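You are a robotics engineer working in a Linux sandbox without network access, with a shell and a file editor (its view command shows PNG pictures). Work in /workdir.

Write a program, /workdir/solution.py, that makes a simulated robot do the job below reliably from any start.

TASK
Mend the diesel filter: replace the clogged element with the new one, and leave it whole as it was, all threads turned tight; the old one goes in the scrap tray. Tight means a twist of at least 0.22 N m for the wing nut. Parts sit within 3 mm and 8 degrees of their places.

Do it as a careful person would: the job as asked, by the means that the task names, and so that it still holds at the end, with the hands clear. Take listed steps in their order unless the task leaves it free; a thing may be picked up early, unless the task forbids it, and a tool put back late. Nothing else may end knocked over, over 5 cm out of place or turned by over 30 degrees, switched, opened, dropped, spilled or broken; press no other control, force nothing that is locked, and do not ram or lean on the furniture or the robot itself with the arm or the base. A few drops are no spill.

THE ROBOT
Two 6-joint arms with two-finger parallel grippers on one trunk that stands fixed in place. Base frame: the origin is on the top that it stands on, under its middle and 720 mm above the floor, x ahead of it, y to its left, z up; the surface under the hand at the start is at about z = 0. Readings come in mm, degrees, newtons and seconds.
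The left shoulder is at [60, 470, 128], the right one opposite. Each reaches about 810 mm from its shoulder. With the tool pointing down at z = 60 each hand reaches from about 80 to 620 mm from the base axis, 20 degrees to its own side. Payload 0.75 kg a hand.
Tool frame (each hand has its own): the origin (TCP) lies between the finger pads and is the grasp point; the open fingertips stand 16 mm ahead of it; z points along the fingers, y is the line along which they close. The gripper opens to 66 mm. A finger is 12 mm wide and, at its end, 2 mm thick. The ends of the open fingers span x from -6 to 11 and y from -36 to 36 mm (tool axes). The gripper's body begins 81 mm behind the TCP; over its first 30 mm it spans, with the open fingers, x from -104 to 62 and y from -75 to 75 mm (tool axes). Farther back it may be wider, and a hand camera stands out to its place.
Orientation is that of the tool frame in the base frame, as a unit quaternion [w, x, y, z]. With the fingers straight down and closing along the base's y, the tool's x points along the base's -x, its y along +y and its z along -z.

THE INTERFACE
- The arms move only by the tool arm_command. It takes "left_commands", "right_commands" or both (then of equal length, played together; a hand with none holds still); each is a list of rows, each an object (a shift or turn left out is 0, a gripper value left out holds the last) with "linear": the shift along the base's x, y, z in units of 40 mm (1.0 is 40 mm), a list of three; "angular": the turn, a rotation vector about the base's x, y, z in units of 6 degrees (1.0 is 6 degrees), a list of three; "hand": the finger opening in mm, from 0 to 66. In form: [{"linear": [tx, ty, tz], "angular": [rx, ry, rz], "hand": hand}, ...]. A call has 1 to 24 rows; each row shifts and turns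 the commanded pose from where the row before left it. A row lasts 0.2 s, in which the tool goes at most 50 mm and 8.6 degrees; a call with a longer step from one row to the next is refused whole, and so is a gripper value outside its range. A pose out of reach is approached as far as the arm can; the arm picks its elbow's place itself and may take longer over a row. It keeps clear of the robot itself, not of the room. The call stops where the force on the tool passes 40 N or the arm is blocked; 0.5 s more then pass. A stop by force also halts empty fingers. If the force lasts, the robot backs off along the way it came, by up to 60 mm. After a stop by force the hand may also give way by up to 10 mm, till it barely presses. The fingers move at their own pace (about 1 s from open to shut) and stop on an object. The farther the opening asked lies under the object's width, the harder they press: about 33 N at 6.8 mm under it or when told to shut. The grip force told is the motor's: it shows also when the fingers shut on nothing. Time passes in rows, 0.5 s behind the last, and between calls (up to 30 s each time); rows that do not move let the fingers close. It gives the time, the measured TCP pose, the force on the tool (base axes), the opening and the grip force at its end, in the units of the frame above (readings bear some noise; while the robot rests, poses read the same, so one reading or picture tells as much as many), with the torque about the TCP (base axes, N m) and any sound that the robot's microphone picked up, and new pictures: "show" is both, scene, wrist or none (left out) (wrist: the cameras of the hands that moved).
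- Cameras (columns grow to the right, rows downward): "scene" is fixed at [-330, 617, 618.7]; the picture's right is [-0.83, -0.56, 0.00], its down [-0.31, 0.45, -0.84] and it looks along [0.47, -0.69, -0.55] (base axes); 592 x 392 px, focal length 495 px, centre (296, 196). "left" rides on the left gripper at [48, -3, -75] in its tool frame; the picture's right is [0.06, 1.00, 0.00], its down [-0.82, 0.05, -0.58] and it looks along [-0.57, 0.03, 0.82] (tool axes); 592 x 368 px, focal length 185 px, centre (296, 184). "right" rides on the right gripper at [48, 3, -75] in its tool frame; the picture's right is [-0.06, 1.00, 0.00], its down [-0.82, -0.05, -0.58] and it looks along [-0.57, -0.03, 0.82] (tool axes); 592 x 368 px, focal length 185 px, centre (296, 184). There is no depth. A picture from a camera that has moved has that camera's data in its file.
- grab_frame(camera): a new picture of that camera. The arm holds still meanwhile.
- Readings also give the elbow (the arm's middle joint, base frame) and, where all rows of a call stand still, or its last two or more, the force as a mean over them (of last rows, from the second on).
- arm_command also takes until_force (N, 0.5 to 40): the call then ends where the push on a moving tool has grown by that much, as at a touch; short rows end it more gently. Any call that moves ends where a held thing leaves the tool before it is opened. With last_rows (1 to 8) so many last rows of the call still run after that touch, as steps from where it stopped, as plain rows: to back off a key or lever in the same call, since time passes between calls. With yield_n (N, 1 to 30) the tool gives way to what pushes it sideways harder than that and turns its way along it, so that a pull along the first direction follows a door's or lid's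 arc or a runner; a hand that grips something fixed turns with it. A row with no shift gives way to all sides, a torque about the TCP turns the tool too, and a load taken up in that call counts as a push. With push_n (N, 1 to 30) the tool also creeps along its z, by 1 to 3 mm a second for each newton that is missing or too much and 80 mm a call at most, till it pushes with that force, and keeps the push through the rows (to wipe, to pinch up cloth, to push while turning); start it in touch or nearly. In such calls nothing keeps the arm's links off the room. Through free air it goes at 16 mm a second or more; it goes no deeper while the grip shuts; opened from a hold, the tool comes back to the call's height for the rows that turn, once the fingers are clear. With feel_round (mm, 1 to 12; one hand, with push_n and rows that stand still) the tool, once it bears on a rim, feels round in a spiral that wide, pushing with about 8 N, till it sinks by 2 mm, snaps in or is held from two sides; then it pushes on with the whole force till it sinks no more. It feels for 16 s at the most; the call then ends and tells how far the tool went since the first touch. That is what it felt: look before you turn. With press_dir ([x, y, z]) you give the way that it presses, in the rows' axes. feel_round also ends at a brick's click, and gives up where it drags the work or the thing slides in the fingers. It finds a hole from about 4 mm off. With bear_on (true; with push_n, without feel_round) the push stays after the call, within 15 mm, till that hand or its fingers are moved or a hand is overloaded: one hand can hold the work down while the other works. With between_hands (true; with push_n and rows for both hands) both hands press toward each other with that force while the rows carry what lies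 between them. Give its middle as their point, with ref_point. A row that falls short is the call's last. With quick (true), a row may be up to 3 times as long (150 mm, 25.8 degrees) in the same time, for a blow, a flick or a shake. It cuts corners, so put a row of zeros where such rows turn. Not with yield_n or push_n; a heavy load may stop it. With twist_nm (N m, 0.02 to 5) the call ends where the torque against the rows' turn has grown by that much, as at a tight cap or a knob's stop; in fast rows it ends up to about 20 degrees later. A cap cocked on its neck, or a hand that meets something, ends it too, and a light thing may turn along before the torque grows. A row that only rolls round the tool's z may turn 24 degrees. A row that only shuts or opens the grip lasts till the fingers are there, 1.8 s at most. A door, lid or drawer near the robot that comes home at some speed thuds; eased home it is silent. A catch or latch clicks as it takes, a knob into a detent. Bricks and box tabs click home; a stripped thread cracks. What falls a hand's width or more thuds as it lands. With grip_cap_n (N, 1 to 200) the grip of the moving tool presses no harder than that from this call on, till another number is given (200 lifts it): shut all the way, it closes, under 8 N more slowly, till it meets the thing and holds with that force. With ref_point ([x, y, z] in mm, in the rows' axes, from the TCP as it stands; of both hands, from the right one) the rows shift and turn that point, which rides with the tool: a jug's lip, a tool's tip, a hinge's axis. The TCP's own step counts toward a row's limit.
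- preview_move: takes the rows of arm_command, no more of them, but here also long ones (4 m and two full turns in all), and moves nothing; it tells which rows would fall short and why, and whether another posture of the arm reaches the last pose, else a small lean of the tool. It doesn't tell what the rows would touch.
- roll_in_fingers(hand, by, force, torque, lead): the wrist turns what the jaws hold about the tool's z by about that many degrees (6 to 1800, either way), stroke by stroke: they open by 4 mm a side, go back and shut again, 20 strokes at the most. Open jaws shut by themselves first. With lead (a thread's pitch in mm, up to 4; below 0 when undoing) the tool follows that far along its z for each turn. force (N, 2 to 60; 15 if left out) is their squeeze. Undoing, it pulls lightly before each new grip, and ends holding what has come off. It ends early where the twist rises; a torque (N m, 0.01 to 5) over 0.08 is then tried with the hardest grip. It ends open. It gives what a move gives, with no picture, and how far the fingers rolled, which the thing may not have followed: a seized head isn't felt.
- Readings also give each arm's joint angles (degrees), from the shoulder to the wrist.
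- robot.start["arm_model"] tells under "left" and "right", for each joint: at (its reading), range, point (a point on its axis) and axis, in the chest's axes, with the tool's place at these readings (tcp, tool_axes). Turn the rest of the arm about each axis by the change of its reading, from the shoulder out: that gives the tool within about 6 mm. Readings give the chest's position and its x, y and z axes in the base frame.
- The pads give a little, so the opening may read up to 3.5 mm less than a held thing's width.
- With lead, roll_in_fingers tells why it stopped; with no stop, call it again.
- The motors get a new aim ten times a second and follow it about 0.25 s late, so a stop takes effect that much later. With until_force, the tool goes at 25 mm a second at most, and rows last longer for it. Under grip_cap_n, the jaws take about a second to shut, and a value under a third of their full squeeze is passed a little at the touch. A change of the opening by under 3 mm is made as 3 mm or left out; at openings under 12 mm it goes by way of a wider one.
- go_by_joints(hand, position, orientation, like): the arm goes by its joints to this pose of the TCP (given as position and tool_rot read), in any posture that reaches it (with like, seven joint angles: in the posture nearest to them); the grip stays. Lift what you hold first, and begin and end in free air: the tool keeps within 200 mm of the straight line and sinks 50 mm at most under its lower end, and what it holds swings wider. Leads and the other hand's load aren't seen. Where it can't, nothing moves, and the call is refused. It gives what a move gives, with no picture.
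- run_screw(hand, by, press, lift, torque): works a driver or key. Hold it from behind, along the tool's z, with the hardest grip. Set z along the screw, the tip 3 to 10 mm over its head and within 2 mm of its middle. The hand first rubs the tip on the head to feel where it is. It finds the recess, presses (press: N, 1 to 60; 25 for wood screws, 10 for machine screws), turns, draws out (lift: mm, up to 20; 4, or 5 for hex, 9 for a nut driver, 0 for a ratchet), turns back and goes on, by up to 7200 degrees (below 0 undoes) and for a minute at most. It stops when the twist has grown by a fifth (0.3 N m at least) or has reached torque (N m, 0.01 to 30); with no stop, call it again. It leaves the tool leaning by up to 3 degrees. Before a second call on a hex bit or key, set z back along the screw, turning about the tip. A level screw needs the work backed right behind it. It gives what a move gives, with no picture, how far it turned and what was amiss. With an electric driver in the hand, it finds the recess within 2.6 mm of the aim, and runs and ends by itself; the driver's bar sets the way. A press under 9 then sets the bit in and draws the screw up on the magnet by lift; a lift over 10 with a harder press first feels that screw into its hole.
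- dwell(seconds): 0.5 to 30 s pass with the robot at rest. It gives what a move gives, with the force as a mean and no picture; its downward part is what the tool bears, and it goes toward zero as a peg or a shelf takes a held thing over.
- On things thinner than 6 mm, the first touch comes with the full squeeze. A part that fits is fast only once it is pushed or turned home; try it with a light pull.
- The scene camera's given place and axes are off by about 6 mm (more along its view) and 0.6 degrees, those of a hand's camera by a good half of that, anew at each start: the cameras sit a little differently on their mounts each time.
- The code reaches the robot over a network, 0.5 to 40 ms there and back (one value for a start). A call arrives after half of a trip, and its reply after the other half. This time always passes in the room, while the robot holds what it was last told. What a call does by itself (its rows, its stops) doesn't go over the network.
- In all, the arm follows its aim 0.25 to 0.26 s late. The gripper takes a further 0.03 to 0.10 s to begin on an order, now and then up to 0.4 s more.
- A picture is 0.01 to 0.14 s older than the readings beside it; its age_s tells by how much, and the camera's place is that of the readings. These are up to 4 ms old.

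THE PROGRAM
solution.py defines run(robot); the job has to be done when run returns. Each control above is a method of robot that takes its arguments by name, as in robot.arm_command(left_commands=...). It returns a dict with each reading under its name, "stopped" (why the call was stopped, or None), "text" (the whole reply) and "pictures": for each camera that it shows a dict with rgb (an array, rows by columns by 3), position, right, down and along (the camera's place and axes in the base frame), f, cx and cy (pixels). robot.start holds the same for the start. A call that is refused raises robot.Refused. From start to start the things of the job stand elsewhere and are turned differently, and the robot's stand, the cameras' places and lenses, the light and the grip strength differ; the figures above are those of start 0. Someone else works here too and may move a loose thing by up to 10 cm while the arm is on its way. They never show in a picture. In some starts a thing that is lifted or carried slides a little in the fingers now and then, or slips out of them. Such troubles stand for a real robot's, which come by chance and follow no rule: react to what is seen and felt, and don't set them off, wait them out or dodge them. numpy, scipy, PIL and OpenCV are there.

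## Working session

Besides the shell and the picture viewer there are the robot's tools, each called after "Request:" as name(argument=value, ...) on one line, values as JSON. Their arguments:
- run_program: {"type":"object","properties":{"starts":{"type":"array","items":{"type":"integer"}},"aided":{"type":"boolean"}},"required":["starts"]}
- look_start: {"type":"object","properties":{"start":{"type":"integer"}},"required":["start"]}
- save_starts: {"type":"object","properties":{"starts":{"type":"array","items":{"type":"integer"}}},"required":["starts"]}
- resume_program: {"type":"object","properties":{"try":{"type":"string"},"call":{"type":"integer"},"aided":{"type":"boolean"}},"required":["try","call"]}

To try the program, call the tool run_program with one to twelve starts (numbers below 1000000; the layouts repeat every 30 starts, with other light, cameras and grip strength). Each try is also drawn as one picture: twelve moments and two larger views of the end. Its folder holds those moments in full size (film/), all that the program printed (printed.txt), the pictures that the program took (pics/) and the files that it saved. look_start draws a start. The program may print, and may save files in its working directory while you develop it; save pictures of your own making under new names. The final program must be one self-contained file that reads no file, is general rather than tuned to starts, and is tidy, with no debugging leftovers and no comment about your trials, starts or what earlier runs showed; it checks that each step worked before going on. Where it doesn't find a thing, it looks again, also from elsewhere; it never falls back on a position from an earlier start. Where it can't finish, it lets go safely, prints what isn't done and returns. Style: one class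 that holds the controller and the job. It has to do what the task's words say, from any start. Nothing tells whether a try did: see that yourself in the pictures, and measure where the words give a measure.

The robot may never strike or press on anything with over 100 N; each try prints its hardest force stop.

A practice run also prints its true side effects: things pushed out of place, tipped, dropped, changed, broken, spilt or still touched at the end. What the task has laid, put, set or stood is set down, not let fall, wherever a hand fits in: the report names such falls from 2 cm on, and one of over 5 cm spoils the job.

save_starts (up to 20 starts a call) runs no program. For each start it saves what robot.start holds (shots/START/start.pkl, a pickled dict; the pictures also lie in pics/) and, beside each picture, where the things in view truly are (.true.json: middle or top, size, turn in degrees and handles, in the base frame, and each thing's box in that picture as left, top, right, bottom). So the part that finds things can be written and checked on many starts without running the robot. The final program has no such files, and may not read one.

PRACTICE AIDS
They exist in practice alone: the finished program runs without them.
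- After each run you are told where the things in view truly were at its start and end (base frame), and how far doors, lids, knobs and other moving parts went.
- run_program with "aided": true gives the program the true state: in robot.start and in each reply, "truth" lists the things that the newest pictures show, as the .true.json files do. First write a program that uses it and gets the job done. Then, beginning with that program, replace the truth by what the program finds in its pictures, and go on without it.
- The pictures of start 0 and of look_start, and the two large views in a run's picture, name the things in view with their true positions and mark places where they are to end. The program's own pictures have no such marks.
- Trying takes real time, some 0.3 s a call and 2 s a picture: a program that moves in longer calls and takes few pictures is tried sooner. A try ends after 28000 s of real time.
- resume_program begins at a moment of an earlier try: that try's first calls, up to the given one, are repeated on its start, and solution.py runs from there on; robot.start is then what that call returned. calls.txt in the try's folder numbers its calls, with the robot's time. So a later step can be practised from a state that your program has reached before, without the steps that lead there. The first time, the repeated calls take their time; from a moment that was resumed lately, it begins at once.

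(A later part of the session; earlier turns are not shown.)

```bash
cd /workdir; wc -l src/*.py dev/*.py; cat src/00_head.py src/05_init.py src/10_kin.py
```

```text
    86 src/00_head.py
     8 src/05_init.py
    86 src/10_kin.py
   174 src/20_motion.py
   149 src/30_calib.py
   185 src/40_fit.py
   183 src/50_find.py
   123 src/55_plan.py
   521 src/60_job.py
    44 dev/ba1.py
    40 dev/ba2.py
    28 dev/ba3.py
    42 dev/base.py
    17 dev/dbg.py
    40 dev/e1.py
    49 dev/e2.py
    44 dev/e3.py
    15 dev/e4.py
    19 dev/e5.py
    11 dev/e6.py
    10 dev/e7.py
    24 dev/e8.py
    24 dev/e9.py
    23 dev/e_quant.py
     6 dev/ed.py
    40 dev/exp_carry.py
    43 dev/exp_drop.py
    12 dev/kin.py
    21 dev/kinc.py
    84 dev/log.py
    16 dev/mont.py
    60 dev/off.py
    18 dev/trk.py
    27 dev/vis.py
    39 dev/x.py
  2311 total
"""Mend the diesel filter: strip it, scrap the clogged element, fit the new one and close it again.

Lengths are in mm and angles in degrees. Poses are true ones in the base frame: the readings are
corrected by joint offsets and camera mounts that are measured from pictures of the table top.
"""
from types import SimpleNamespace as Record

import cv2
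import numpy as np
from scipy.spatial.transform import Rotation

DOWN = np.diag([-1.0, 1.0, -1.0])
UP = np.array([0.0, 0.0, 1.0])
SIDE = {'left': 1.0, 'right': -1.0}

STUD_TOP = 143.0
PITCH = 1.25
TIGHT = 0.22                # N m that the task asks of the wing nut
TIGHTEN_TO = 0.32           # N m that the nut is given, so that it surely has that much
TRAVEL = 190.0              # height at which an empty hand clears the whole filter
WRIST_REACH = 574.0
LEANS = (-36, -18, 0, 22, 44)  # the first and the last are the most that a hand can lean just over the table
MAST_LEAN = 0.22            # the robot's mast goes back by so much for each mm of height

# Each part, with heights counted from its foot:
#   seat, gate     height of the foot on the filter, and where the part's hole meets the stud's tip
#   girth          height of its axis when it lies
#   hold, grip     height of the point that the pads take, and of the TCP in an upright grip
#   width          what the shut jaws read on it
#   stands, lies   the least likeness at which pictures are taken to show it so
FIGURES = 'seat gate height radius girth hold grip width opening tint stands lies'.split()
PARTS = {
    'wing nut': (137, 143, 21, 23, 8, 17, 22.5, 43.0, 58, 'brass', 0.5, 0.36),
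    'washer': (134, 143, 3, 12, 12, 1.5, 16, 22.2, 40, 'copper', 0.5, 0.36),
    'cover': (40, 62, 94, 29, 29, 62, 70, 56.6, 66, 'green', 0.6, 0.48),
    'spring': (100, 143, 19, 8, 8, 11, 21, 15.8, 34, None, 0.35, 0.33),
    'old element': (40, 143, 60, 23, 22, 44, 51, 42.5, 62, None, 0.42, 0.44),
    'new element': (40, 143, 60, 23, 22, 44, 51, 42.0, 62, None, 0.42, 0.44),
}
WING = np.array([(8.5, 2), (19.5, 7.5), (22.3, 14), (21.5, 20.5), (14, 21), (8.5, 10.5)])    # outward and upward
FAINT = 0.1                 # an edge with less contrast than this does not count
TINTS = {'light': (1 / 3, 1 / 3, 1 / 3), 'green': (-2.1, 3.5, -1.4), 'copper': (3.5, -3.5, 0), 'wood': (1.05, 2.45, -3.5)}
SPIRAL = [0.9 * np.sqrt(k) * np.array([np.cos(2.4 * k), np.sin(2.4 * k)]) for k in range(22)]


def turn(axis, degrees):
    return Rotation.from_euler(axis, degrees, degrees=True).as_matrix()


def pointing_down(yaw, lean=0.0):
    """Tool axes for a yaw, with the wrist leant toward the camera's side about the closing line."""
    return turn('z', yaw) @ turn('y', -lean) @ DOWN


def from_vector(degrees):
    return Rotation.from_rotvec(np.radians(degrees)).as_matrix()


def to_vector(matrix):
    return np.degrees(Rotation.from_matrix(matrix).as_rotvec())


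def nearest_rotation(matrix):
    u, _, v = np.linalg.svd(np.asarray(matrix, float))
    return u @ v


def wrap(degrees, period=360.0):
    return (degrees + period / 2) % period - period / 2


def skew(v):
    out = np.zeros(v.shape[:-1] + (3, 3))
    out[..., 2, 1], out[..., 0, 2], out[..., 1, 0] = v[..., 0], v[..., 1], v[..., 2]
    return out - np.swapaxes(out, -1, -2)


class Trouble(Exception):
    """A step could not be done."""


class Mishap(Trouble):
    """A step went wrong in a way that another try may mend."""


class FilterJob:
    def __init__(self, robot):
        self.robot, self.now = robot, robot.start
        self.arms = {hand: self.arm_model(hand) for hand in SIDE}
        self.parts = {name: Record(name=name, foot=None, axis=UP, yaw=0.0, mounted=name != 'new element', fell=False,
                                   **dict(zip(FIGURES, figures))) for name, figures in PARTS.items()}
        self.survey, self.matches, self.white, self.tried = [], [], {}, []
        self.stud = self.tray = self.ground = self.active = None

    # ------------------------------------------------------------------ kinematics

    def arm_model(self, hand):
        """Joint axes of an arm, with its still unknown joint offsets and camera mount error."""
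        model = self.robot.start['arm_model'][hand]
        chest = np.array(self.robot.start['chest position'], float)
        used = [j for j, axis in enumerate(model['axis']) if np.any(axis)]
        axes = np.array(model['axis'], float)[used]
        return Record(used=used, axes=axes / np.linalg.norm(axes, axis=1, keepdims=True),
                      points=np.array(model['point'], float)[used] + chest,
                      at=np.array(model['at'], float)[used], limits=np.array(model['range'], float)[used],
                      tcp=np.array(model['tcp'], float) + chest,
                      rot=nearest_rotation(np.array(model['tool_axes']).T),
                      errors=np.zeros(12), aim=None, goal=None, planned=None, load=None)

    def forward(self, hand, joints):
        """Tool position, tool axes and Jacobian (mm and degrees per degree) at these joint angles."""
        arm = self.arms[hand]
        rot, shift, points, axes = np.eye(3), np.zeros(3), [], []
        steps = from_vector(arm.axes * (joints - arm.at)[:, None])
        for axis, point, step in zip(arm.axes, arm.points, steps):
            points.append(rot @ point + shift)
            axes.append(rot @ axis)
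            shift = shift + rot @ (point - step @ point)
            rot = rot @ step
        tcp, axes = rot @ arm.tcp + shift, np.array(axes)
        return tcp, rot @ arm.rot, np.vstack([np.radians(np.cross(axes, tcp - np.array(points))).T, axes.T])

    def inverse(self, hand, position, rot, joints):
        """Joint angles near the given ones that reach a pose, or None."""
        joints = np.array(joints, float)
        for _ in range(60):
            tcp, axes, jacobian = self.forward(hand, joints)
            miss = np.r_[position - tcp, to_vector(rot @ axes.T)]
            if np.abs(miss).max() < 1e-3:
                return joints
            step = np.linalg.solve(jacobian.T @ jacobian + 1e-4 * np.eye(6), jacobian.T @ miss)
            joints += step / max(1.0, np.abs(step).max() / 12)
            joints[2] = max(joints[2], self.arms[hand].limits[2, 0])
        return None

    def read_pose(self, hand, reply):
        w, x, y, z = reply[hand + '_tool_rot']
        return np.array(reply[hand + '_position'], float), Rotation.from_quat([x, y, z, w]).as_matrix()

    def read_joints(self, hand, reply):
        return np.array(reply[hand + '_joint angles'], float)[self.arms[hand].used]

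    def to_true(self, hand, joints, position, rot):
        """Where a frame that rides on the tool truly is, given where it is read."""
        read, read_rot, _ = self.forward(hand, joints)
        true, true_rot, _ = self.forward(hand, joints + self.arms[hand].errors[:6])
        change = true_rot @ read_rot.T
        return true + change @ (position - read), change @ rot

    def pose(self, hand):
        """True pose of the tool at the last reading."""
        return self.to_true(hand, self.read_joints(hand, self.now), *self.read_pose(hand, self.now))

    def heading(self, hand, position):
        """Direction from the shoulder to a place; at this yaw the wrist is in the middle of its roll."""
        x, y = position[:2] - self.arms[hand].points[1, :2]
        return np.degrees(np.arctan2(y, x))

    def yaw_and_swing(self, hand, position, rot):
        """Tool axes as a yaw within the wrist's roll and a swing away from the vertical."""
        _, _, z, w = Rotation.from_matrix(rot @ DOWN).as_quat()
        heading = self.heading(hand, position)
        yaw = heading + wrap(2 * np.degrees(np.arctan2(z, w)) - heading)
        return yaw, to_vector(turn('z', -yaw) @ rot @ DOWN)

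    def yaw(self, hand):
        return self.yaw_and_swing(hand, *self.pose(hand))[0]

    def stretch(self, hand, position, rot):
        """Distance from the shoulder to the wrist with the tool at a pose."""
        return np.linalg.norm(position - 200 * rot[:, 2] - self.arms[hand].points[1])

    def lean_for(self, hand, position):
        """The least lean toward the shoulder with which the tool reaches a place at ease."""
        heading = self.heading(hand, position)
        for lean in range(0, 30, 2):
            if self.stretch(hand, position, pointing_down(heading, lean)) <= WRIST_REACH:
                return float(lean)
        return 30.0
```

```bash
cd /workdir; cat src/20_motion.py src/30_calib.py
```

```text
    # ------------------------------------------------------------------ motion

    def fine_joints(self, hand):
        """Joint angles as read, sharpened by the finer reading of the tool's pose."""
        joints = self.read_joints(hand, self.now)
        position, rot = self.read_pose(hand, self.now)
        tcp, axes, jacobian = self.forward(hand, joints)
        miss = np.r_[position - tcp, to_vector(rot @ axes.T)]
        return joints + np.linalg.solve(jacobian.T @ jacobian + np.eye(6), jacobian.T @ miss)

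    def softness(self, hand, joints):
        """How far each joint sags under its aim, and the half width of its friction band."""
        lever = -self.forward(hand, joints)[2][2]
        return (np.array([0, 0.15 * lever[1] - 0.22, 0.45, 0, 0.12 * lever[4], 0]),
                np.array([0.14, 0.091 * lever[1], 0.39, 0.17, 0.22, 0.17]))

    def guess_aim(self, hand):
        joints = self.fine_joints(hand)
        self.arms[hand].aim = self.forward(hand, joints - self.softness(hand, joints)[0])[:2]

    def take_aim(self, hand):
        """Send the arm by its joints to the aim that it is thought to have, which makes that aim exact."""
        position, rot = self.arms[hand].aim
        quaternion = np.round(Rotation.from_matrix(rot).as_quat(), 3)
        for shift in ([0, 0, 0], [0, SIDE[hand] * 20, 5]):
            target = np.round(position + shift, 1)
            try:
                reply = self.robot.go_by_joints(hand=hand, position=list(target), orientation=list(np.roll(quaternion, 1)),
                                                like=self.now[hand + '_joint angles'])
            except self.robot.Refused:
                continue
            self.arms[hand].aim = target, Rotation.from_quat(quaternion).as_matrix()
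            return self.heed(hand, reply)

    def command(self, hand, aims, opening=None):
        """Lead the arm's aim through the given poses, in steps rounded as the robot rounds them."""
        arm = self.arms[hand]
        for first in range(0, len(aims), 24):
            (position, rot), rows = arm.aim, []
            for after, after_rot in aims[first:first + 24]:
                shift, swing = np.round(after - position, 1), np.round(to_vector(after_rot @ rot.T), 2)
                rows.append({'linear': list(shift / 40), 'angular': list(swing / 6)})
                position, rot = position + shift, from_vector(swing) @ rot
            if opening is not None and first == 0:
                rows[0]['hand'] = float(opening)
            try:
                reply = self.robot.arm_command(**{hand + '_commands': rows})
            except self.robot.Refused as refusal:
                self.guess_aim(hand)
                raise Mishap('a move was refused: %s' % refusal)
            arm.aim = position, rot
            self.heed(hand, reply)

    def heed(self, hand, reply):
        """Take in the readings after a move; a stop, a shortfall or a change in the grip is a mishap."""
        arm, fault, self.now = self.arms[hand], reply['stopped'], reply
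        if fault:
            for each in SIDE:
                self.arms[each].aim = self.read_pose(each, reply)
        elif any('out of reach' in reading for reading in reply):
            fault = 'out of reach'
            self.guess_aim(hand)
        if arm.load is not None and abs(self.width(hand) - arm.load.held_width) > 3:
            self.now, part = self.robot.dwell(seconds=1), arm.load
            part.held_width = self.width(hand)
            if part.held_width > 1.5:
                raise Mishap('the %s has shifted in the fingers' % part.name)
            part.foot, part.fell, arm.load = np.r_[self.pose(hand)[0][:2], 0], True, None
            raise Mishap('the %s has left the fingers' % part.name)
        if fault:
            raise Mishap('the %s arm did not get there: %s' % (hand, fault))

    def wait(self, hand, opening=None):
        self.command(hand, [self.arms[hand].aim], opening)

    def width(self, hand):
        return self.now[hand + '_gripper_width']

    def set_fingers(self, hand, opening):
        """Open the fingers, or shut them with 0, and wait until they stand."""
        self.wait(hand, opening=opening)
        for _ in range(4):
            if (abs(self.width(hand) - opening) < 3) if opening else (self.now[hand + '_gripper_force'] > 15):
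                return
            self.wait(hand)

    def follow(self, hand, poses, onward=False, opening=None):
        """Take the tool through true poses, leading each joint by its sag and its friction.

        Onward, it goes on from where the last path should have ended, without minding the readings.
        """
        arm = self.arms[hand]
        if onward:
            joints, lead = arm.planned
        else:
            joints = self.fine_joints(hand)
            sag, band = self.softness(hand, joints)
            aimed = self.inverse(hand, *arm.aim, joints)
            lead = np.zeros(6) if aimed is None else np.clip(aimed + sag - joints, -1.3 * band, 1.3 * band)
        aims = []
        for position, rot in poses:
            true = self.inverse(hand, position, rot, joints + arm.errors[:6])
            if true is None:
                raise Mishap('the %s hand cannot reach %s' % (hand, np.round(position)))
            step = true - arm.errors[:6] - joints
            joints = joints + step
            sag, band = self.softness(hand, joints)
            lead = lead + np.clip(np.abs(step) / 0.06, 0, 1) * (np.sign(step) * band - lead)
            aims.append(self.forward(hand, joints - sag + lead)[:2])
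        arm.goal, arm.planned = poses[-1], (joints, lead)
        self.command(hand, aims, opening)

    def line(self, hand, start, end, step=25.0):
        """Poses along the straight way between two poses, within the wrist's roll."""
        (yaw, swing), (end_yaw, end_swing) = self.yaw_and_swing(hand, *start), self.yaw_and_swing(hand, *end)
        angle = abs(end_yaw - yaw) + np.linalg.norm(end_swing - swing)
        count = int(np.ceil(max(np.linalg.norm(end[0] - start[0]) / step, angle / 7, 1e-6)))
        return [(start[0] + share * (end[0] - start[0]),
                 turn('z', yaw + share * (end_yaw - yaw)) @ from_vector(swing + share * (end_swing - swing)) @ DOWN)
                for share in np.arange(1, count + 1) / count]

    def move(self, hand, position, rot, step=25.0):
        self.follow(hand, self.line(hand, self.pose(hand), (np.asarray(position, float), rot), step))

    def glide(self, hand, shift, step=3.0):
        """Shift the tool onward from its last goal."""
        position, rot = self.arms[hand].goal
        self.follow(hand, self.line(hand, (position, rot), (position + shift, rot), step), onward=True)

    def poise(self, hand, position, rot, drop=8.0, within=0.4):
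        """Come down onto a pose from just above it, and again with a bias until it is met closely."""
        bias = np.zeros(3)
        for attempt in range(5):
            self.move(hand, position + bias + drop * UP, rot, step=4.0 if attempt else 15.0)
            self.move(hand, position + bias, rot, step=drop / 3)
            miss = self.pose(hand)[0] - position
            if np.linalg.norm(miss[:2]) < within * (1 + attempt / 4) and abs(miss[2]) < 2.5:
                break
            bias -= 0.7 * miss

    def sink(self, hand, z, stride=1.0):
        """Lower the tool onward to height z, or until it rests on something; tells whether it rests."""
        shortfalls = [0.0]
        while self.pose(hand)[0][2] > z + 0.4:
            height = self.pose(hand)[0][2]
            depth = min(stride, max(height - z, 0.7))
            self.glide(hand, -depth * UP, step=max(1.0, stride / 5))
            shortfalls.append(depth - height + self.pose(hand)[0][2])
            shortfall, push = np.cumsum(shortfalls[:-9:-1]).max() - 0.08 * stride, self.now[hand + '_force'][2]
            if shortfall > 6 or shortfall > 3.5 and push > 4.5 or shortfall > 1 and push > 7:
                return True
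        return False

    def rise(self, hand, z, step=10.0):
        """Straight up, over the last goal, to height z; gently at first."""
        position, rot = self.pose(hand)[0], self.arms[hand].goal[1]
        heights = np.r_[position[2] + np.array([1.5, 4, 8]), np.arange(position[2] + 8 + step, z, step)]
        if z > position[2] + 1:
            self.follow(hand, [(np.r_[position[:2], height], rot) for height in np.r_[heights[heights < z], z]])

    def roll(self, hand, angle, climb=0.0):
        """Turn only the wrist's last joint; above 0 it is counterclockwise seen from above."""
        position, rot = self.arms[hand].aim
        count = int(np.ceil(abs(angle) / 15))
        self.command(hand, [(position + share * climb * UP, rot @ turn('z', -share * angle))
                            for share in np.arange(1, count + 1) / count])
        self.arms[hand].goal = self.pose(hand)

    def look(self, hand):
        """A fresh view from a hand's camera, once the arm has come to rest."""
        self.wait(hand)
        picture = self.robot.grab_frame(camera=hand)
        return self.make_view(hand, {**self.now, **picture})

    # ------------------------------------------------------------------ pictures and calibration

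    def make_view(self, hand, reply):
        picture = reply['pictures'][hand]
        view = Record(hand=hand, rgb=np.asarray(picture['rgb'], np.uint8), f=float(picture['f']),
                      centre=np.array([picture['cx'], picture['cy']], float) - 0.5,
                      read_position=np.array(picture['position'], float),
                      read_rot=nearest_rotation(np.array([picture[k] for k in ('right', 'down', 'along')]).T),
                      joints=self.read_joints(hand, reply), read_tool=self.read_pose(hand, reply),
                      width=float(reply[hand + '_gripper_width']), features=None, tints={})
        self.place_view(view)
        return view

    def place_view(self, view):
        """Give a view its true camera and tool poses by the present calibration."""
        errors = self.arms[view.hand].errors
        position, rot = self.to_true(view.hand, view.joints, view.read_position, view.read_rot)
        view.position, view.rot = position + rot @ errors[6:9], rot @ from_vector(errors[9:])
        view.tcp, view.tool_rot = self.to_true(view.hand, view.joints, *view.read_tool)

    @staticmethod
    def project(view, points):
        local = (np.asarray(points, float) - view.position) @ view.rot
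        return view.f * local[..., :2] / np.maximum(local[..., 2:], 1e-3) + view.centre

    @staticmethod
    def rays(view, pixels):
        flat = (np.asarray(pixels, float) - view.centre) / view.f
        return np.concatenate([flat, np.ones(flat.shape[:-1] + (1,))], -1) @ view.rot.T

    def on_level(self, view, pixels, z):
        rays = self.rays(view, pixels)
        return view.position + rays * ((z - view.position[2]) / rays[..., 2:])

    @staticmethod
    def plan_to_picture(view, corner, scale, z):
        """Homography from a plan (columns along x, rows along y, at height z) to the picture."""
        lens = np.array([[view.f, 0, view.centre[0]], [0, view.f, view.centre[1]], [0, 0, 1]])
        origin = np.array([corner[0], corner[1], z]) - view.position
        return lens @ view.rot.T @ np.column_stack([[scale, 0, 0], [0, scale, 0], origin])

    def plan(self, view, image, corner, scale, size, z):
        """An image of the view redrawn as seen from straight above, at height z."""
        return cv2.warpPerspective(image, self.plan_to_picture(view, corner, scale, z), tuple(size),
                                   flags=cv2.INTER_LINEAR | cv2.WARP_INVERSE_MAP)

    def clear_of_fingers(self, view):
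        """Mask of the picture that the hand's own fingers do not cover."""
        height, width = view.rgb.shape[:2]
        mask = np.full((height, width), 255, np.uint8)
        mask[:2], mask[:, :2], mask[:, -2:] = 0, 0, 0
        for side in (-1, 1):
            finger = np.array([(11, 0, 18), (-6, 0, 18), (-22, 0, -50), (-10, 90, -62), (20, 90, -50), (22, 28, -35)], float)
            finger[:, 1] = side * (finger[:, 1] + view.width / 2 - 1)
            cv2.fillPoly(mask, [np.int32(self.project(view, view.tcp + finger @ view.tool_rot.T))], 0)
        mask[height - 50:] = 0
        return mask

    def table_features(self, view):
        """Marks of the table's pattern: their pixels and their descriptors, taken from a plan view."""
        scale, size = 1.25, (520, 520)
        corner = self.on_level(view, view.centre - [0, 80], 0)[:2] - scale * np.array(size) / 2
        grey = cv2.cvtColor(view.rgb, cv2.COLOR_RGB2GRAY)
        to_picture = self.plan_to_picture(view, corner, scale, 0)
        flat = cv2.warpPerspective(grey, to_picture, size, flags=cv2.INTER_CUBIC | cv2.WARP_INVERSE_MAP)
        mask = cv2.erode(self.plan(view, self.clear_of_fingers(view), corner, scale, size, 0), np.ones((7, 7)))
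        marks, descriptors = cv2.SIFT_create(1500, contrastThreshold=0.008).detectAndCompute(flat, mask)
        if len(marks) < 20:
            return None
        spots = np.array([mark.pt for mark in marks])
        return Record(xy=spots * scale + corner, pixels=cv2.perspectiveTransform(spots[None], to_picture)[0],
                      descriptors=descriptors)

    def match_views(self, a, b):
        """Pixel pairs of table marks that both views show."""
        first, second = a.features, b.features
        found = cv2.BFMatcher().knnMatch(first.descriptors, second.descriptors, k=2)
        pairs = np.array([(m.queryIdx, m.trainIdx) for m, other in found if m.distance < 0.75 * other.distance])
        if len(pairs) >= 15:
            pairs = pairs[np.linalg.norm(first.xy[pairs[:, 0]] - second.xy[pairs[:, 1]], axis=1) < 110]
        if len(pairs) < 15:
            return None
        _, good = cv2.findHomography(first.xy[pairs[:, 0]], second.xy[pairs[:, 1]], cv2.RANSAC, 1.5)
        pairs = pairs[good[:, 0] > 0]
        return (a, b, first.pixels[pairs[:, 0]], second.pixels[pairs[:, 1]]) if len(pairs) >= 15 else None

    def add_to_survey(self, view):
        view.features = self.table_features(view)
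        if view.features is not None:
            self.matches += [m for m in (self.match_views(other, view) for other in self.survey) if m]
            self.survey.append(view)

    def view_jacobian(self, view):
        """How the camera's position and axes (mm, radians) follow its arm's twelve errors."""
        tcp, _, jacobian = self.forward(view.hand, view.joints + self.arms[view.hand].errors[:6])
        out = np.zeros((6, 12))
        out[3:, :6] = np.radians(jacobian[3:])
        out[:3, :6] = jacobian[:3] + np.cross(out[3:, :6].T, view.position - tcp).T
        out[:3, 6:9], out[3:, 9:] = view.rot, np.radians(view.rot)
        return out

    def transfer(self, a, b, pixels_a, pixels_b):
        """Miss in view b of table points seen in view a, and its Jacobian by both camera poses."""
        ground = self.on_level(a, pixels_a, 0)
        from_a, from_b = ground - a.position, ground - b.position
        local = from_b @ b.rot
        lens = np.zeros((len(local), 2, 3))
        lens[:, 0, 0] = lens[:, 1, 1] = b.f / local[:, 2]
        lens[:, :, 2] = -b.f * local[:, :2] / local[:, 2:] ** 2
        lens = lens @ b.rot.T
        slide = lens @ (np.eye(3) - (from_a / from_a[:, 2:])[:, :, None] * UP)
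        jacobian = np.concatenate([slide, -slide @ skew(from_a), -lens, lens @ skew(from_b)], 2)
        return self.project(b, ground) - pixels_b, jacobian

    def calibrate(self):
        """Fit both arms' joint offsets and camera mounts so that all views agree on a flat table."""
        hands = list(self.arms)
        index = {id(view): i for i, view in enumerate(self.survey)}
        count = len(self.survey)
        spread = np.r_[np.tile([0.7, 0.7, 0.7, 3, 3, 3, 3, 3, 4, 0.4, 0.4, 0.4], 2),
                       np.tile([0.15] * 3 + [0.0004] * 3, count)]
        state = np.r_[self.arms[hands[0]].errors, self.arms[hands[1]].errors, np.zeros(6 * count)]
        for round_ in range(24):
            chain = np.zeros((6 * count, len(state)))
            chain[:, 24:] = np.eye(6 * count)
            for i, view in enumerate(self.survey):
                self.place_view(view)
                own = state[24 + 6 * i:30 + 6 * i]
                view.position, view.rot = view.position + own[:3], from_vector(np.degrees(own[3:])) @ view.rot
                first = 12 * hands.index(view.hand)
                chain[6 * i:6 * i + 6, first:first + 12] = self.view_jacobian(view)
            normal, slope, misses = np.zeros((6 * count, 6 * count)), np.zeros(6 * count), []
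            for a, b, pixels_a, pixels_b in self.matches:
                miss, jacobian = self.transfer(a, b, pixels_a, pixels_b)
                size = np.linalg.norm(miss, axis=1)
                weight = 1 / (1 + (size / max(0.4, 30 * 0.7 ** round_)) ** 2) / 0.5
                rows = (jacobian * weight[:, None, None]).reshape(-1, 12)
                slots = np.r_[6 * index[id(a)] + np.arange(6), 6 * index[id(b)] + np.arange(6)]
                normal[np.ix_(slots, slots)] += rows.T @ rows
                slope[slots] += rows.T @ (miss * weight[:, None]).ravel()
                misses.append(size)
            state -= np.linalg.solve(chain.T @ normal @ chain + np.diag(spread ** -2),
                                     chain.T @ slope + state * spread ** -2)
            for i, hand in enumerate(hands):
                self.arms[hand].errors = state[12 * i:12 * i + 12].copy()
        for view in self.survey:
            self.place_view(view)
        return float(np.median(np.concatenate(misses)))
```

```bash
cd /workdir; cat src/40_fit.py
```

```text
    # ------------------------------------------------------------------ fitting outlines

    def ring(self, view, centre, radius, axis=UP, span=(0, 180), count=36):
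        """Points of a circle and points just outside them; span counts from the side facing the camera."""
        near = view.position - centre
        near = near - axis * (near @ axis)
        near = near / np.linalg.norm(near)
        angles = np.radians(np.linspace(span[0], span[1], count + 1)[1::2])
        angles = np.r_[angles, -angles][:, None]
        outward = np.cos(angles) * near + np.sin(angles) * np.cross(axis, near)
        return centre + radius * outward, np.cross(axis, outward), outward

    def flanks(self, view, centre, radius, low, high, axis=UP, count=12):
        """Points of the two side outlines of a cylinder, from low to high along its axis."""
        near = view.position - centre
        near = near - axis * (near @ axis)
        angle = np.arccos(min(0.99, radius / np.linalg.norm(near))) * np.repeat([1, -1], count)[:, None]
        near = near / np.linalg.norm(near)
        outward = np.cos(angle) * near + np.sin(angle) * np.cross(axis, near)
        points = centre + radius * outward + np.tile(np.linspace(low, high, count), 2)[:, None] * axis
        return points, np.tile(axis, (2 * count, 1)), outward

    @staticmethod
    def sample(image, pixels):
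        pixels = np.asarray(pixels, np.float32)
        return cv2.remap(image, pixels[..., 0], pixels[..., 1], cv2.INTER_LINEAR, borderMode=cv2.BORDER_REPLICATE)

    def find_edges(self, view, image, contour, reach, mask):
        """For each contour point the nearest strong edge across it: pixel, normal, strength, and if it is in view.

        A one-channel image has to fall from inside to outside; in a colour image any change counts.
        """
        points, along, outward = contour
        pixels = self.project(view, points)
        normals = (self.project(view, points + 0.1 * along) - pixels)[:, ::-1] * [1, -1]
        normals /= np.linalg.norm(normals, axis=1, keepdims=True) + 1e-12
        normals *= np.sign(np.sum(normals * (self.project(view, points + 0.1 * outward) - pixels), 1))[:, None]
        offsets = np.arange(-reach - 1, reach + 1.01, 0.25)
        lines = pixels[:, None] + offsets[:, None] * normals[:, None]
        sideways = normals[:, None, ::-1] * [0.7, -0.7]
        values = sum(self.sample(image, lines + k * sideways) for k in (-1, 0, 1)) / 3
        fall = values[:, :-6] - values[:, 6:]
        fall = np.maximum(fall, 0) if fall.ndim == 2 else np.linalg.norm(fall, axis=2)
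        offsets = offsets[3:-3]
        best = np.clip(np.argmax(fall * np.exp(-0.5 * (offsets / reach) ** 2), 1), 1, len(offsets) - 2)
        rows = np.arange(len(best))
        for _ in range(3):
            best = np.clip(best + np.sign(fall[rows, best + 1] - fall[rows, best - 1]).astype(int)
                           * (np.maximum(fall[rows, best + 1], fall[rows, best - 1]) > fall[rows, best]),
                           1, len(offsets) - 2)
        before, peak, after = fall[rows, best - 1], fall[rows, best], fall[rows, best + 1]
        shift = offsets[best] + 0.25 * np.clip(0.5 * (after - before) / (2 * peak - before - after + 1e-9), -1, 1)
        height, width = image.shape[:2]
        seen = (pixels > 2).all(1) & (pixels < [width - 3, height - 3]).all(1) & (self.sample(mask, pixels[None])[0] > 200)
        return pixels + shift[:, None] * normals, normals, peak * seen * (peak >= np.maximum(before, after)), seen

    def fit_outline(self, views, outline, guess, spread, reaches=(4, 3, 2)):
        """Fit the numbers of a model to edges in the views.

        outline(view, numbers) lists (image, contour) pairs. Gives the numbers and the share of the
        visible contour that lies on an edge.
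        """
        guess, spread = np.array(guess, float), np.array(spread, float)
        numbers, share = guess.copy(), 0.0
        for reach in reaches:
            edges = [self.find_edges(view, image, contour, reach, self.clear_of_fingers(view))
                     for view in views for image, contour in outline(view, numbers)]
            targets, normals, strength, seen = (np.concatenate(part) for part in zip(*edges))
            if np.count_nonzero(strength) < 8:
                return guess, 0.0
            weight = np.minimum(1, strength / np.percentile(strength[strength > 0], 60))

            def misses(trial):
                pixels = [self.project(view, contour[0]) for view in views for _, contour in outline(view, trial)]
                return np.sum((np.concatenate(pixels) - targets) * normals, 1)

            slopes = np.column_stack([(misses(numbers + 0.01 * step) - misses(numbers)) / 0.01
                                      for step in np.diag(spread)])
            miss, step = misses(numbers), np.zeros(len(guess))
            for scale in np.geomspace(reach, max(0.5, reach / 5), 8):
                trust = (weight / (1 + ((miss + slopes @ step) / scale) ** 2) / 0.5) ** 2
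                step = -np.linalg.solve(slopes.T * trust @ slopes + np.eye(len(guess)),
                                        slopes.T * trust @ miss + (numbers - guess) / spread)
            numbers = numbers + step * spread
            hits = (np.abs(miss + slopes @ step) < 1) & (strength > FAINT)
            share = hits.sum() / max(seen.sum(), 0.6 * len(seen) / len(views))
        return numbers, share

    def stack(self, views, image_of, corner, scale, size, z):
        """Mean of the views' images, each redrawn from above at height z, and how many show each spot."""
        total, count = 0, 0
        for view in views:
            seen = self.plan(view, self.clear_of_fingers(view), corner, scale, size, z) > 250
            flat = self.plan(view, image_of(view), corner, scale, size, z)
            total = total + flat * (seen if flat.ndim == 2 else seen[..., None])
            count = count + seen
        return total / np.maximum(count if np.ndim(total) == 2 else count[..., None], 1), count

    def edge_field(self, views, corner, scale, size, z):
        """The direction of the edges that the views agree on at height z, as doubled angles in a plan."""
        total, count = 0, 0
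        for view in views:
            seen = cv2.erode(self.plan(view, self.clear_of_fingers(view), corner, scale, size, z), np.ones((3, 3))) > 250
            flat = cv2.GaussianBlur(self.plan(view, np.sqrt(self.colour(view)), corner, scale, size, z), (0, 0), 0.7)
            slope = cv2.Sobel(flat, -1, 1, 0) + 1j * cv2.Sobel(flat, -1, 0, 1)
            total = total + seen * (slope ** 2).sum(2) / ((np.abs(slope) ** 2).sum(2) + 0.07 * scale ** 2)
            count = count + seen
        return total / (np.maximum(count, 1) + 0.5 * (len(views) > 3))

    def fine_edges(self, view):
        """The direction of a picture's sharp edges, as cosine and sine of the doubled angle, and where it is clear."""
        if 'edges' not in view.tints:
            image, seen = np.sqrt(self.colour(view)), np.pad(self.clear_of_fingers(view)[1:-1, 1:-1] > 0, 1)
            image -= cv2.GaussianBlur(image, (0, 0), 1.5)
            across, down = cv2.Sobel(image, -1, 1, 0), cv2.Sobel(image, -1, 0, 1)
            cosine, sine, energy = (cv2.GaussianBlur(term.mean(2), (0, 0), 1)
                                    for term in (across ** 2 - down ** 2, 2 * across * down, across ** 2 + down ** 2))
            view.tints['edges'] = np.dstack([cosine / (energy + 0.015), sine / (energy + 0.015), seen]) * seen[..., None]
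        return view.tints['edges']

    def match_outline(self, view, contours, shifts):
        """For each shift of some contours, how well the view's edges follow them, and the share of them in view."""
        points, along = (np.concatenate([contour[k] for contour in contours]) for k in (0, 1))
        doubled = 2 * np.angle((self.project(view, points + 0.1 * along) - self.project(view, points)) @ [1, 1j])
        edges = self.sample(self.fine_edges(view), self.project(view, points + shifts[:, None]))
        return -(edges[..., 0] @ np.cos(doubled) + edges[..., 1] @ np.sin(doubled)) / len(points), edges[..., 2].mean(1)

    @staticmethod
    def match_shape(field, points, normals):
        """For each spot of an edge field, how well the edges around it follow a shape (in cells, radians)."""
        half = int(np.abs(points).max()) + 2
        kernel = np.zeros((2 * half + 1, 2 * half + 1), np.complex64)
        columns, rows = np.round(points).astype(int).T + half
        np.add.at(kernel, (rows, columns), np.exp(2j * normals) / len(points))
        return sum(cv2.filter2D(take(field).astype(np.float32), -1, take(kernel).copy()) for take in (np.real, np.imag))

    def match_circle(self, field, radius):
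        angles = np.linspace(0, 2 * np.pi, 180, endpoint=False)
        return self.match_shape(field, radius * np.column_stack([np.cos(angles), np.sin(angles)]), angles)

    @staticmethod
    def disc_mean(image, radius):
        half = int(np.ceil(radius))
        disc = np.float32(np.hypot(*np.mgrid[-half:half + 1, -half:half + 1]) <= radius)
        return cv2.filter2D(np.float32(image), -1, disc / disc.sum())

    @staticmethod
    def peak(score, corner, scale):
        return corner + scale * np.array(np.unravel_index(score.argmax(), score.shape)[::-1]), float(score.max())

    # ------------------------------------------------------------------ colours

    def colour(self, view):
        """The view's picture with the camera's colour cast taken out and the table at about 1."""
        if 'colour' not in view.tints:
            view.tints['colour'] = view.rgb.astype(np.float32) / self.white[view.hand].astype(np.float32)
        return view.tints['colour']

    def tint(self, view, name):
        """How much of a tint each pixel has; it is linear in the colours, so its edges lie true."""
        if name not in view.tints:
            view.tints[name] = self.colour(view) @ np.float32(TINTS[name])
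        return view.tints[name]

    def purity(self, view, name):
        """From 0 to 1, how surely each pixel has a tint, whatever its brightness."""
        if ('pure', name) not in view.tints:
            red, green, blue = np.moveaxis(self.colour(view) + 0.06, 2, 0)
            if name == 'brass':
                pure = np.clip(2.35 - 3 * blue / np.minimum(red, green), 0, 1) * np.clip(3.7 - 2.2 * red / green, 0, 1)
            elif name == 'green':
                pure = np.clip(np.minimum(green - red, 2 * (green - blue)) * 18 / (red + green + blue + 0.2) - 0.5, 0, 1)
            else:
                pure = np.clip(self.tint(view, name) / (self.tint(view, 'light') + 0.12) - 0.25, 0, 1)
            view.tints['pure', name] = pure
        return view.tints['pure', name]

    def set_white(self, hand):
        """The table's colour in a hand's pictures."""
        pixels = np.concatenate([self.sample(view.rgb, view.features.pixels[None])[0]
                                 for view in self.survey if view.hand == hand]).astype(float)
        level = np.median(pixels.mean(1))
        bright = pixels[(pixels.mean(1) > 0.7 * level) & (pixels.max(1) < 250)]
        self.white[hand] = level * np.median(bright / bright.mean(1, keepdims=True), 0)
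```

```bash
cd /workdir; cat src/50_find.py
```

```text
    # ------------------------------------------------------------------ finding the things

    def outline(self, part, view, foot, axis=UP):
        """The edges that a part shows with its foot at a point, each with the image that has them."""
        def ring(z, radius, span, count=16):
            return self.ring(view, foot + z * axis, radius, axis, span, count)

        colour = self.colour(view)
        if part.name == 'washer':
            copper = self.tint(view, 'copper')
            return [(copper, ring(3, 11.9, (80, 180))), (copper, ring(0, 11.9, (0, 80))),
                    (-copper, ring(3, 4.8, (0, 80), 8))]
        if part.name == 'wing nut':
            return [(colour, ring(10, 7.9, (115, 180), 10)), (colour, ring(0, 7.9, (0, 60), 10)),
                    (colour, ring(10, 7.9, (0, 60), 6)), (colour, ring(10, 4.7, (0, 180), 16))]
        if part.name == 'cover':
            green = self.tint(view, 'green')
            return [(green, ring(0, 28.9, (0, 55), 20)), (green, self.flanks(view, foot, 28.9, 8, 70, axis)),
                    (green, ring(84, 26.2, (130, 180), 8)), (colour, ring(84, 26, (0, 75))),
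                    (colour, ring(94, 9, (0, 70), 8)), (colour, ring(94, 4.5, (0, 180), 10))]
        if part.name == 'spring':
            return [(colour, ring(18.5, 8.1, (90, 180))), (colour, ring(0.5, 8.1, (0, 70), 10)),
                    (colour, self.flanks(view, foot, 8.2, 2, 17, axis, 8))]
        return [(colour, ring(60, 22.4, (70, 180), 24)), (colour, ring(60, 5.3, (0, 180))),
                (colour, ring(0, 22.4, (0, 50)))]

    def side_outline(self, part, view, foot, axis, roll):
        """The edges that a part shows when it lies with its foot at a point, and points of its body."""
        def end(z, radius, facing, count=12):
            whole = facing * axis @ (view.position - foot - z * axis) > 0
            return self.ring(view, foot + z * axis, radius, axis, (0, 180 if whole else 80), count)

        body = foot + np.linspace(0.1, 0.95, 6)[:, None] * part.height * axis
        if part.name == 'spring':
            return ([self.ring(view, foot + z * axis, 7, axis, (0, 60), 6) for z in np.linspace(1, 18, 7)]
                    + [self.flanks(view, foot, radius, 1, 18, axis, 6) for radius in (9, 12)]), body
        if part.name == 'wing nut':
            across = from_vector(roll * axis) @ np.cross(UP, axis)
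            wings = [foot + WING @ [side * across, axis] for side in (-1, 1)]
            contours = [(wing[:-1] + share * np.diff(wing, axis=0), np.diff(wing, axis=0))
                        for wing in wings for share in (0.2, 0.5, 0.8)]
            body = [body[1], body[2]] + [(wing[k] + wing[-1 - k]) / 2 for wing in wings for k in (0, 1, 2)]
            return contours + [end(0, 7.9, -1, 6), end(10, 7.9, 1, 6)], np.array(body)
        if part.name == 'washer':
            return [end(0, 11.9, -1), end(3, 11.9, 1)], self.ring(view, body[3], 10, axis, (0, 90), 6)[0]
        if part.name == 'cover':
            return [end(0, 28.9, -1), self.flanks(view, foot, 28.9, 4, 74, axis), end(84, 26, 1), end(94, 9, 1, 6),
                    self.flanks(view, foot, 9, 87, 92, axis, 3)], body
        return [end(0, 22.4, -1, 16), end(60, 22.4, 1, 16), self.flanks(view, foot, 21.5, 5, 55, axis)], body

    def likeness(self, part, views, corner, scale, size, ground):
        """Plan of how much each spot looks like the part standing upright on a level."""
        circles = {
            'washer': [(3, 11.9, 0.4), (3, 4.8, 0.25)],
            'wing nut': [(10, 7.9, 0.3), (10, 4.7, 0.35)],
            'cover': [(84, 26, 0.3), (94, 9, 0.15), (94, 4.5, 0.1)],
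            'spring': [(19, 8.0, 0.5), (19, 6.2, 0.5)],
        }.get(part.name, [(60, 22.3, 0.7), (60, 5.3, 0.3)])
        fields = {z: self.edge_field(views, corner, scale, size, ground + z) for z in {z for z, _, _ in circles}}
        score = sum(share * self.match_circle(fields[z], r / scale) for z, r, share in circles)
        if part.tint:
            top, radius, _ = circles[0]
            tinted = self.stack(views, lambda view: self.purity(view, part.tint), corner, scale, size, ground + top)[0]
            score += (1 - sum(share for _, _, share in circles)) * self.disc_mean(tinted, radius / scale)
        return score

    def spot_part(self, part, views, around, reach):
        """The likeliest place of an upright part near a point, and its likeness."""
        scale = 0.7 if part.height < 50 else 1.4
        half = int((reach + part.radius + 5) / scale)
        corner, size = around[:2] - scale * half, (2 * half + 1, 2 * half + 1)
        score = self.likeness(part, views, corner, scale, size, around[2])
        spots = corner + scale * np.dstack(np.meshgrid(np.arange(size[0]), np.arange(size[1])))
        score[np.linalg.norm(spots - around[:2], axis=2) > reach] = 0
        spot, likeness = self.peak(score, corner, scale)
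        return np.r_[spot, around[2]], likeness

    def spot_lying(self, part, views, around, reach):
        """The likeliest pose of a part that lies near a point, with its middle at that height."""
        step, spacing = (1.2, 6) if reach < 20 else (2.6, 15)
        ticks = np.arange(-(reach // step), reach // step + 1) * step
        shifts, found = np.array([(x, y, 0) for x in ticks for y in ticks]), []
        for heading in range(0, 360 if part.name in ('wing nut', 'cover') else 180, spacing):
            axis = turn('z', heading)[:, 0]
            for roll in (-17, 0, 17) if part.name == 'wing nut' and reach < 20 else (0,):
                foot, total, count = around - part.height / 2 * axis, 0, 0
                for view in views:
                    contours, body = self.side_outline(part, view, foot, axis, roll)
                    score, seen = self.match_outline(view, contours, shifts)
                    if part.tint:
                        tinted = self.sample(self.purity(view, part.tint), self.project(view, body + shifts[:, None]))
                        score = 0.65 * score + 0.35 * seen * tinted.mean(1)
                    total, count = total + score, count + seen
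                score = total / np.maximum(count, 0.5 * count + min(1, len(views) / 2))
                found.append(Record(odds=score.max() / part.lies, foot=foot + shifts[score.argmax()], axis=axis))
        return max(found, key=lambda pose: pose.odds)

    def spot_pose(self, part, views, around, reach, levels):
        """The likeliest pose of a part that stands or lies near a point; from odds of 1 on, the views show it so."""
        found = []
        for level in levels:
            foot, likeness = self.spot_part(part, views, np.r_[around[:2], level], 1.2 * reach)
            found.append(Record(odds=likeness / part.stands, foot=foot, axis=UP, middle=foot[:2], level=level))
            pose = self.spot_lying(part, views, np.r_[around[:2], level + part.girth], reach)
            found.append(Record(middle=(pose.foot + part.height / 2 * pose.axis)[:2], level=level, **vars(pose)))
        return max(found, key=lambda pose: pose.odds)

    def spot_slide(self, view, part):
        """The swing and the shift, in the tool's frame, by which a held part has most likely slid."""
        shifts, found = np.array([(x, 0, z) for x in np.arange(-12, 12.1, 0.8) for z in range(-4, 25)]), []
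        for angle in range(-44, 45, 2):
            rot = view.tool_rot @ turn('y', angle)
            outline = self.outline(part, view, view.tcp + rot @ part.held_foot, rot @ part.held_axis)
            score = self.match_outline(view, [contour for _, contour in outline], shifts @ view.tool_rot.T)[0]
            score -= 0.002 * abs(angle) + 0.004 * np.linalg.norm(shifts, axis=1)
            found.append((score.max(), angle, shifts[score.argmax()]))
        return max(found, key=lambda slide: slide[0])[1:]

    def fit_part(self, part, views, foot, rise=0.01):
        """The foot of an upright part, from a guess within a millimetre or two across and the given rise."""
        return self.fit_outline(views, lambda view, foot: self.outline(part, view, foot), foot, [2, 2, rise], (3, 2, 2))[0]

    def fit_held(self, view, part):
        """Foot and axis, in the tool's frame, of the part in the fingers, and the share of its edges seen."""
        def held(numbers):
            swing = turn('y', numbers[3])
            return numbers[:3] + swing @ part.held_foot, swing @ part.held_axis

        def outline(_, numbers):
            foot, axis = held(numbers)
            return self.outline(part, view, view.tcp + view.tool_rot @ foot, view.tool_rot @ axis)

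        numbers, share = self.fit_outline([view], outline, np.zeros(4), [1.5, 0.3, 0.7, 1.5], (5, 3, 2))
        return (*held(numbers), share)

    def fit_stud(self, views, guess):
        """The stud's place, from the inner edge of the cup's rim, and the share of that edge seen."""
        def rim(view, xy):
            return [(-self.tint(view, 'light'), self.ring(view, np.r_[xy, 46], 30.1, span=(0, 85), count=40))]

        return self.fit_outline(views, rim, guess, [3, 3], (3, 2, 2))

    def spot_filter(self, views, around, reach):
        """The stud's likeliest place near a point, by the green cover or else by the cup's rim, and its likeness."""
        scale, half = 2.0, int(reach / 2 + 20)
        corner, size = around - scale * half, (2 * half + 1, 2 * half + 1)
        if self.parts['cover'].mounted:
            green = [self.stack(views, lambda view: self.purity(view, 'green'), corner, scale, size, z)[0] for z in (60, 90, 120)]
            score = self.disc_mean(np.mean(green, 0), 13)
        else:
            field = self.edge_field(views, corner, scale, size, 46)
            score = self.match_circle(field, 30.1 / scale) + self.match_circle(field, 34 / scale)
        spot, likeness = self.peak(score, corner, scale)
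        stud, share = max((self.fit_stud(views, spot + 3 * offset) for offset in SPIRAL), key=lambda fit: fit[1])
        return (stud if share > 0.3 else spot), likeness

    def spot_tray(self, views, corner, size):
        """Middle and yaw of the scrap tray, from its rim and its floor, and its likeness."""
        scale = 2.5
        levels = [(self.edge_field(views, corner, scale, [int(side / scale) for side in size], z), half)
                  for z, half in ((35, (72.5, 57.5)), (3, (70.5, 55.5)))]
        along, one = np.linspace(-0.85, 0.85, 60), np.ones(60)
        points = np.concatenate([np.column_stack(side) for side in ((along, one), (along, -one), (one, along), (-one, along))])
        normals = np.repeat([np.pi / 2, np.pi / 2, 0, 0], 60)
        found = []
        for yaw in range(0, 180, 3):
            score = sum(self.match_shape(field, points * half @ turn('z', yaw)[:2, :2].T / scale, normals + np.radians(yaw))
                        for field, half in levels)
            found.append((*self.peak(score / 2, corner, scale), yaw))
        middle, likeness, yaw = max(found, key=lambda entry: entry[1])
        return Record(middle=middle, yaw=yaw), likeness

    def wing_direction(self, views, foot):
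        """Heading of the wings of the nut that stands upright with its foot at a point, and how clearly."""
        headings = np.radians(np.arange(180.0))
        along = np.stack([np.cos(headings), np.sin(headings), 0 * headings], 1)
        spots = np.array([(side * r, z) for side in (-1, 1) for r, z in ((13, 13), (16, 16), (19, 18), (20, 20))])
        points = foot + along[:, None] * spots[:, :1] + UP * spots[:, 1:]
        brass = np.mean([self.sample(self.purity(view, 'brass'), self.project(view, points)) for view in views], 0)
        score = np.sqrt(brass[:, :4].mean(1) * brass[:, 4:].mean(1))
        swing = np.sum(np.maximum(0, score - 0.7 * score.max() - 0.3 * score.min()) * np.exp(2j * headings))
        return np.degrees(np.angle(swing)) / 2, score.max() - score.min()
```

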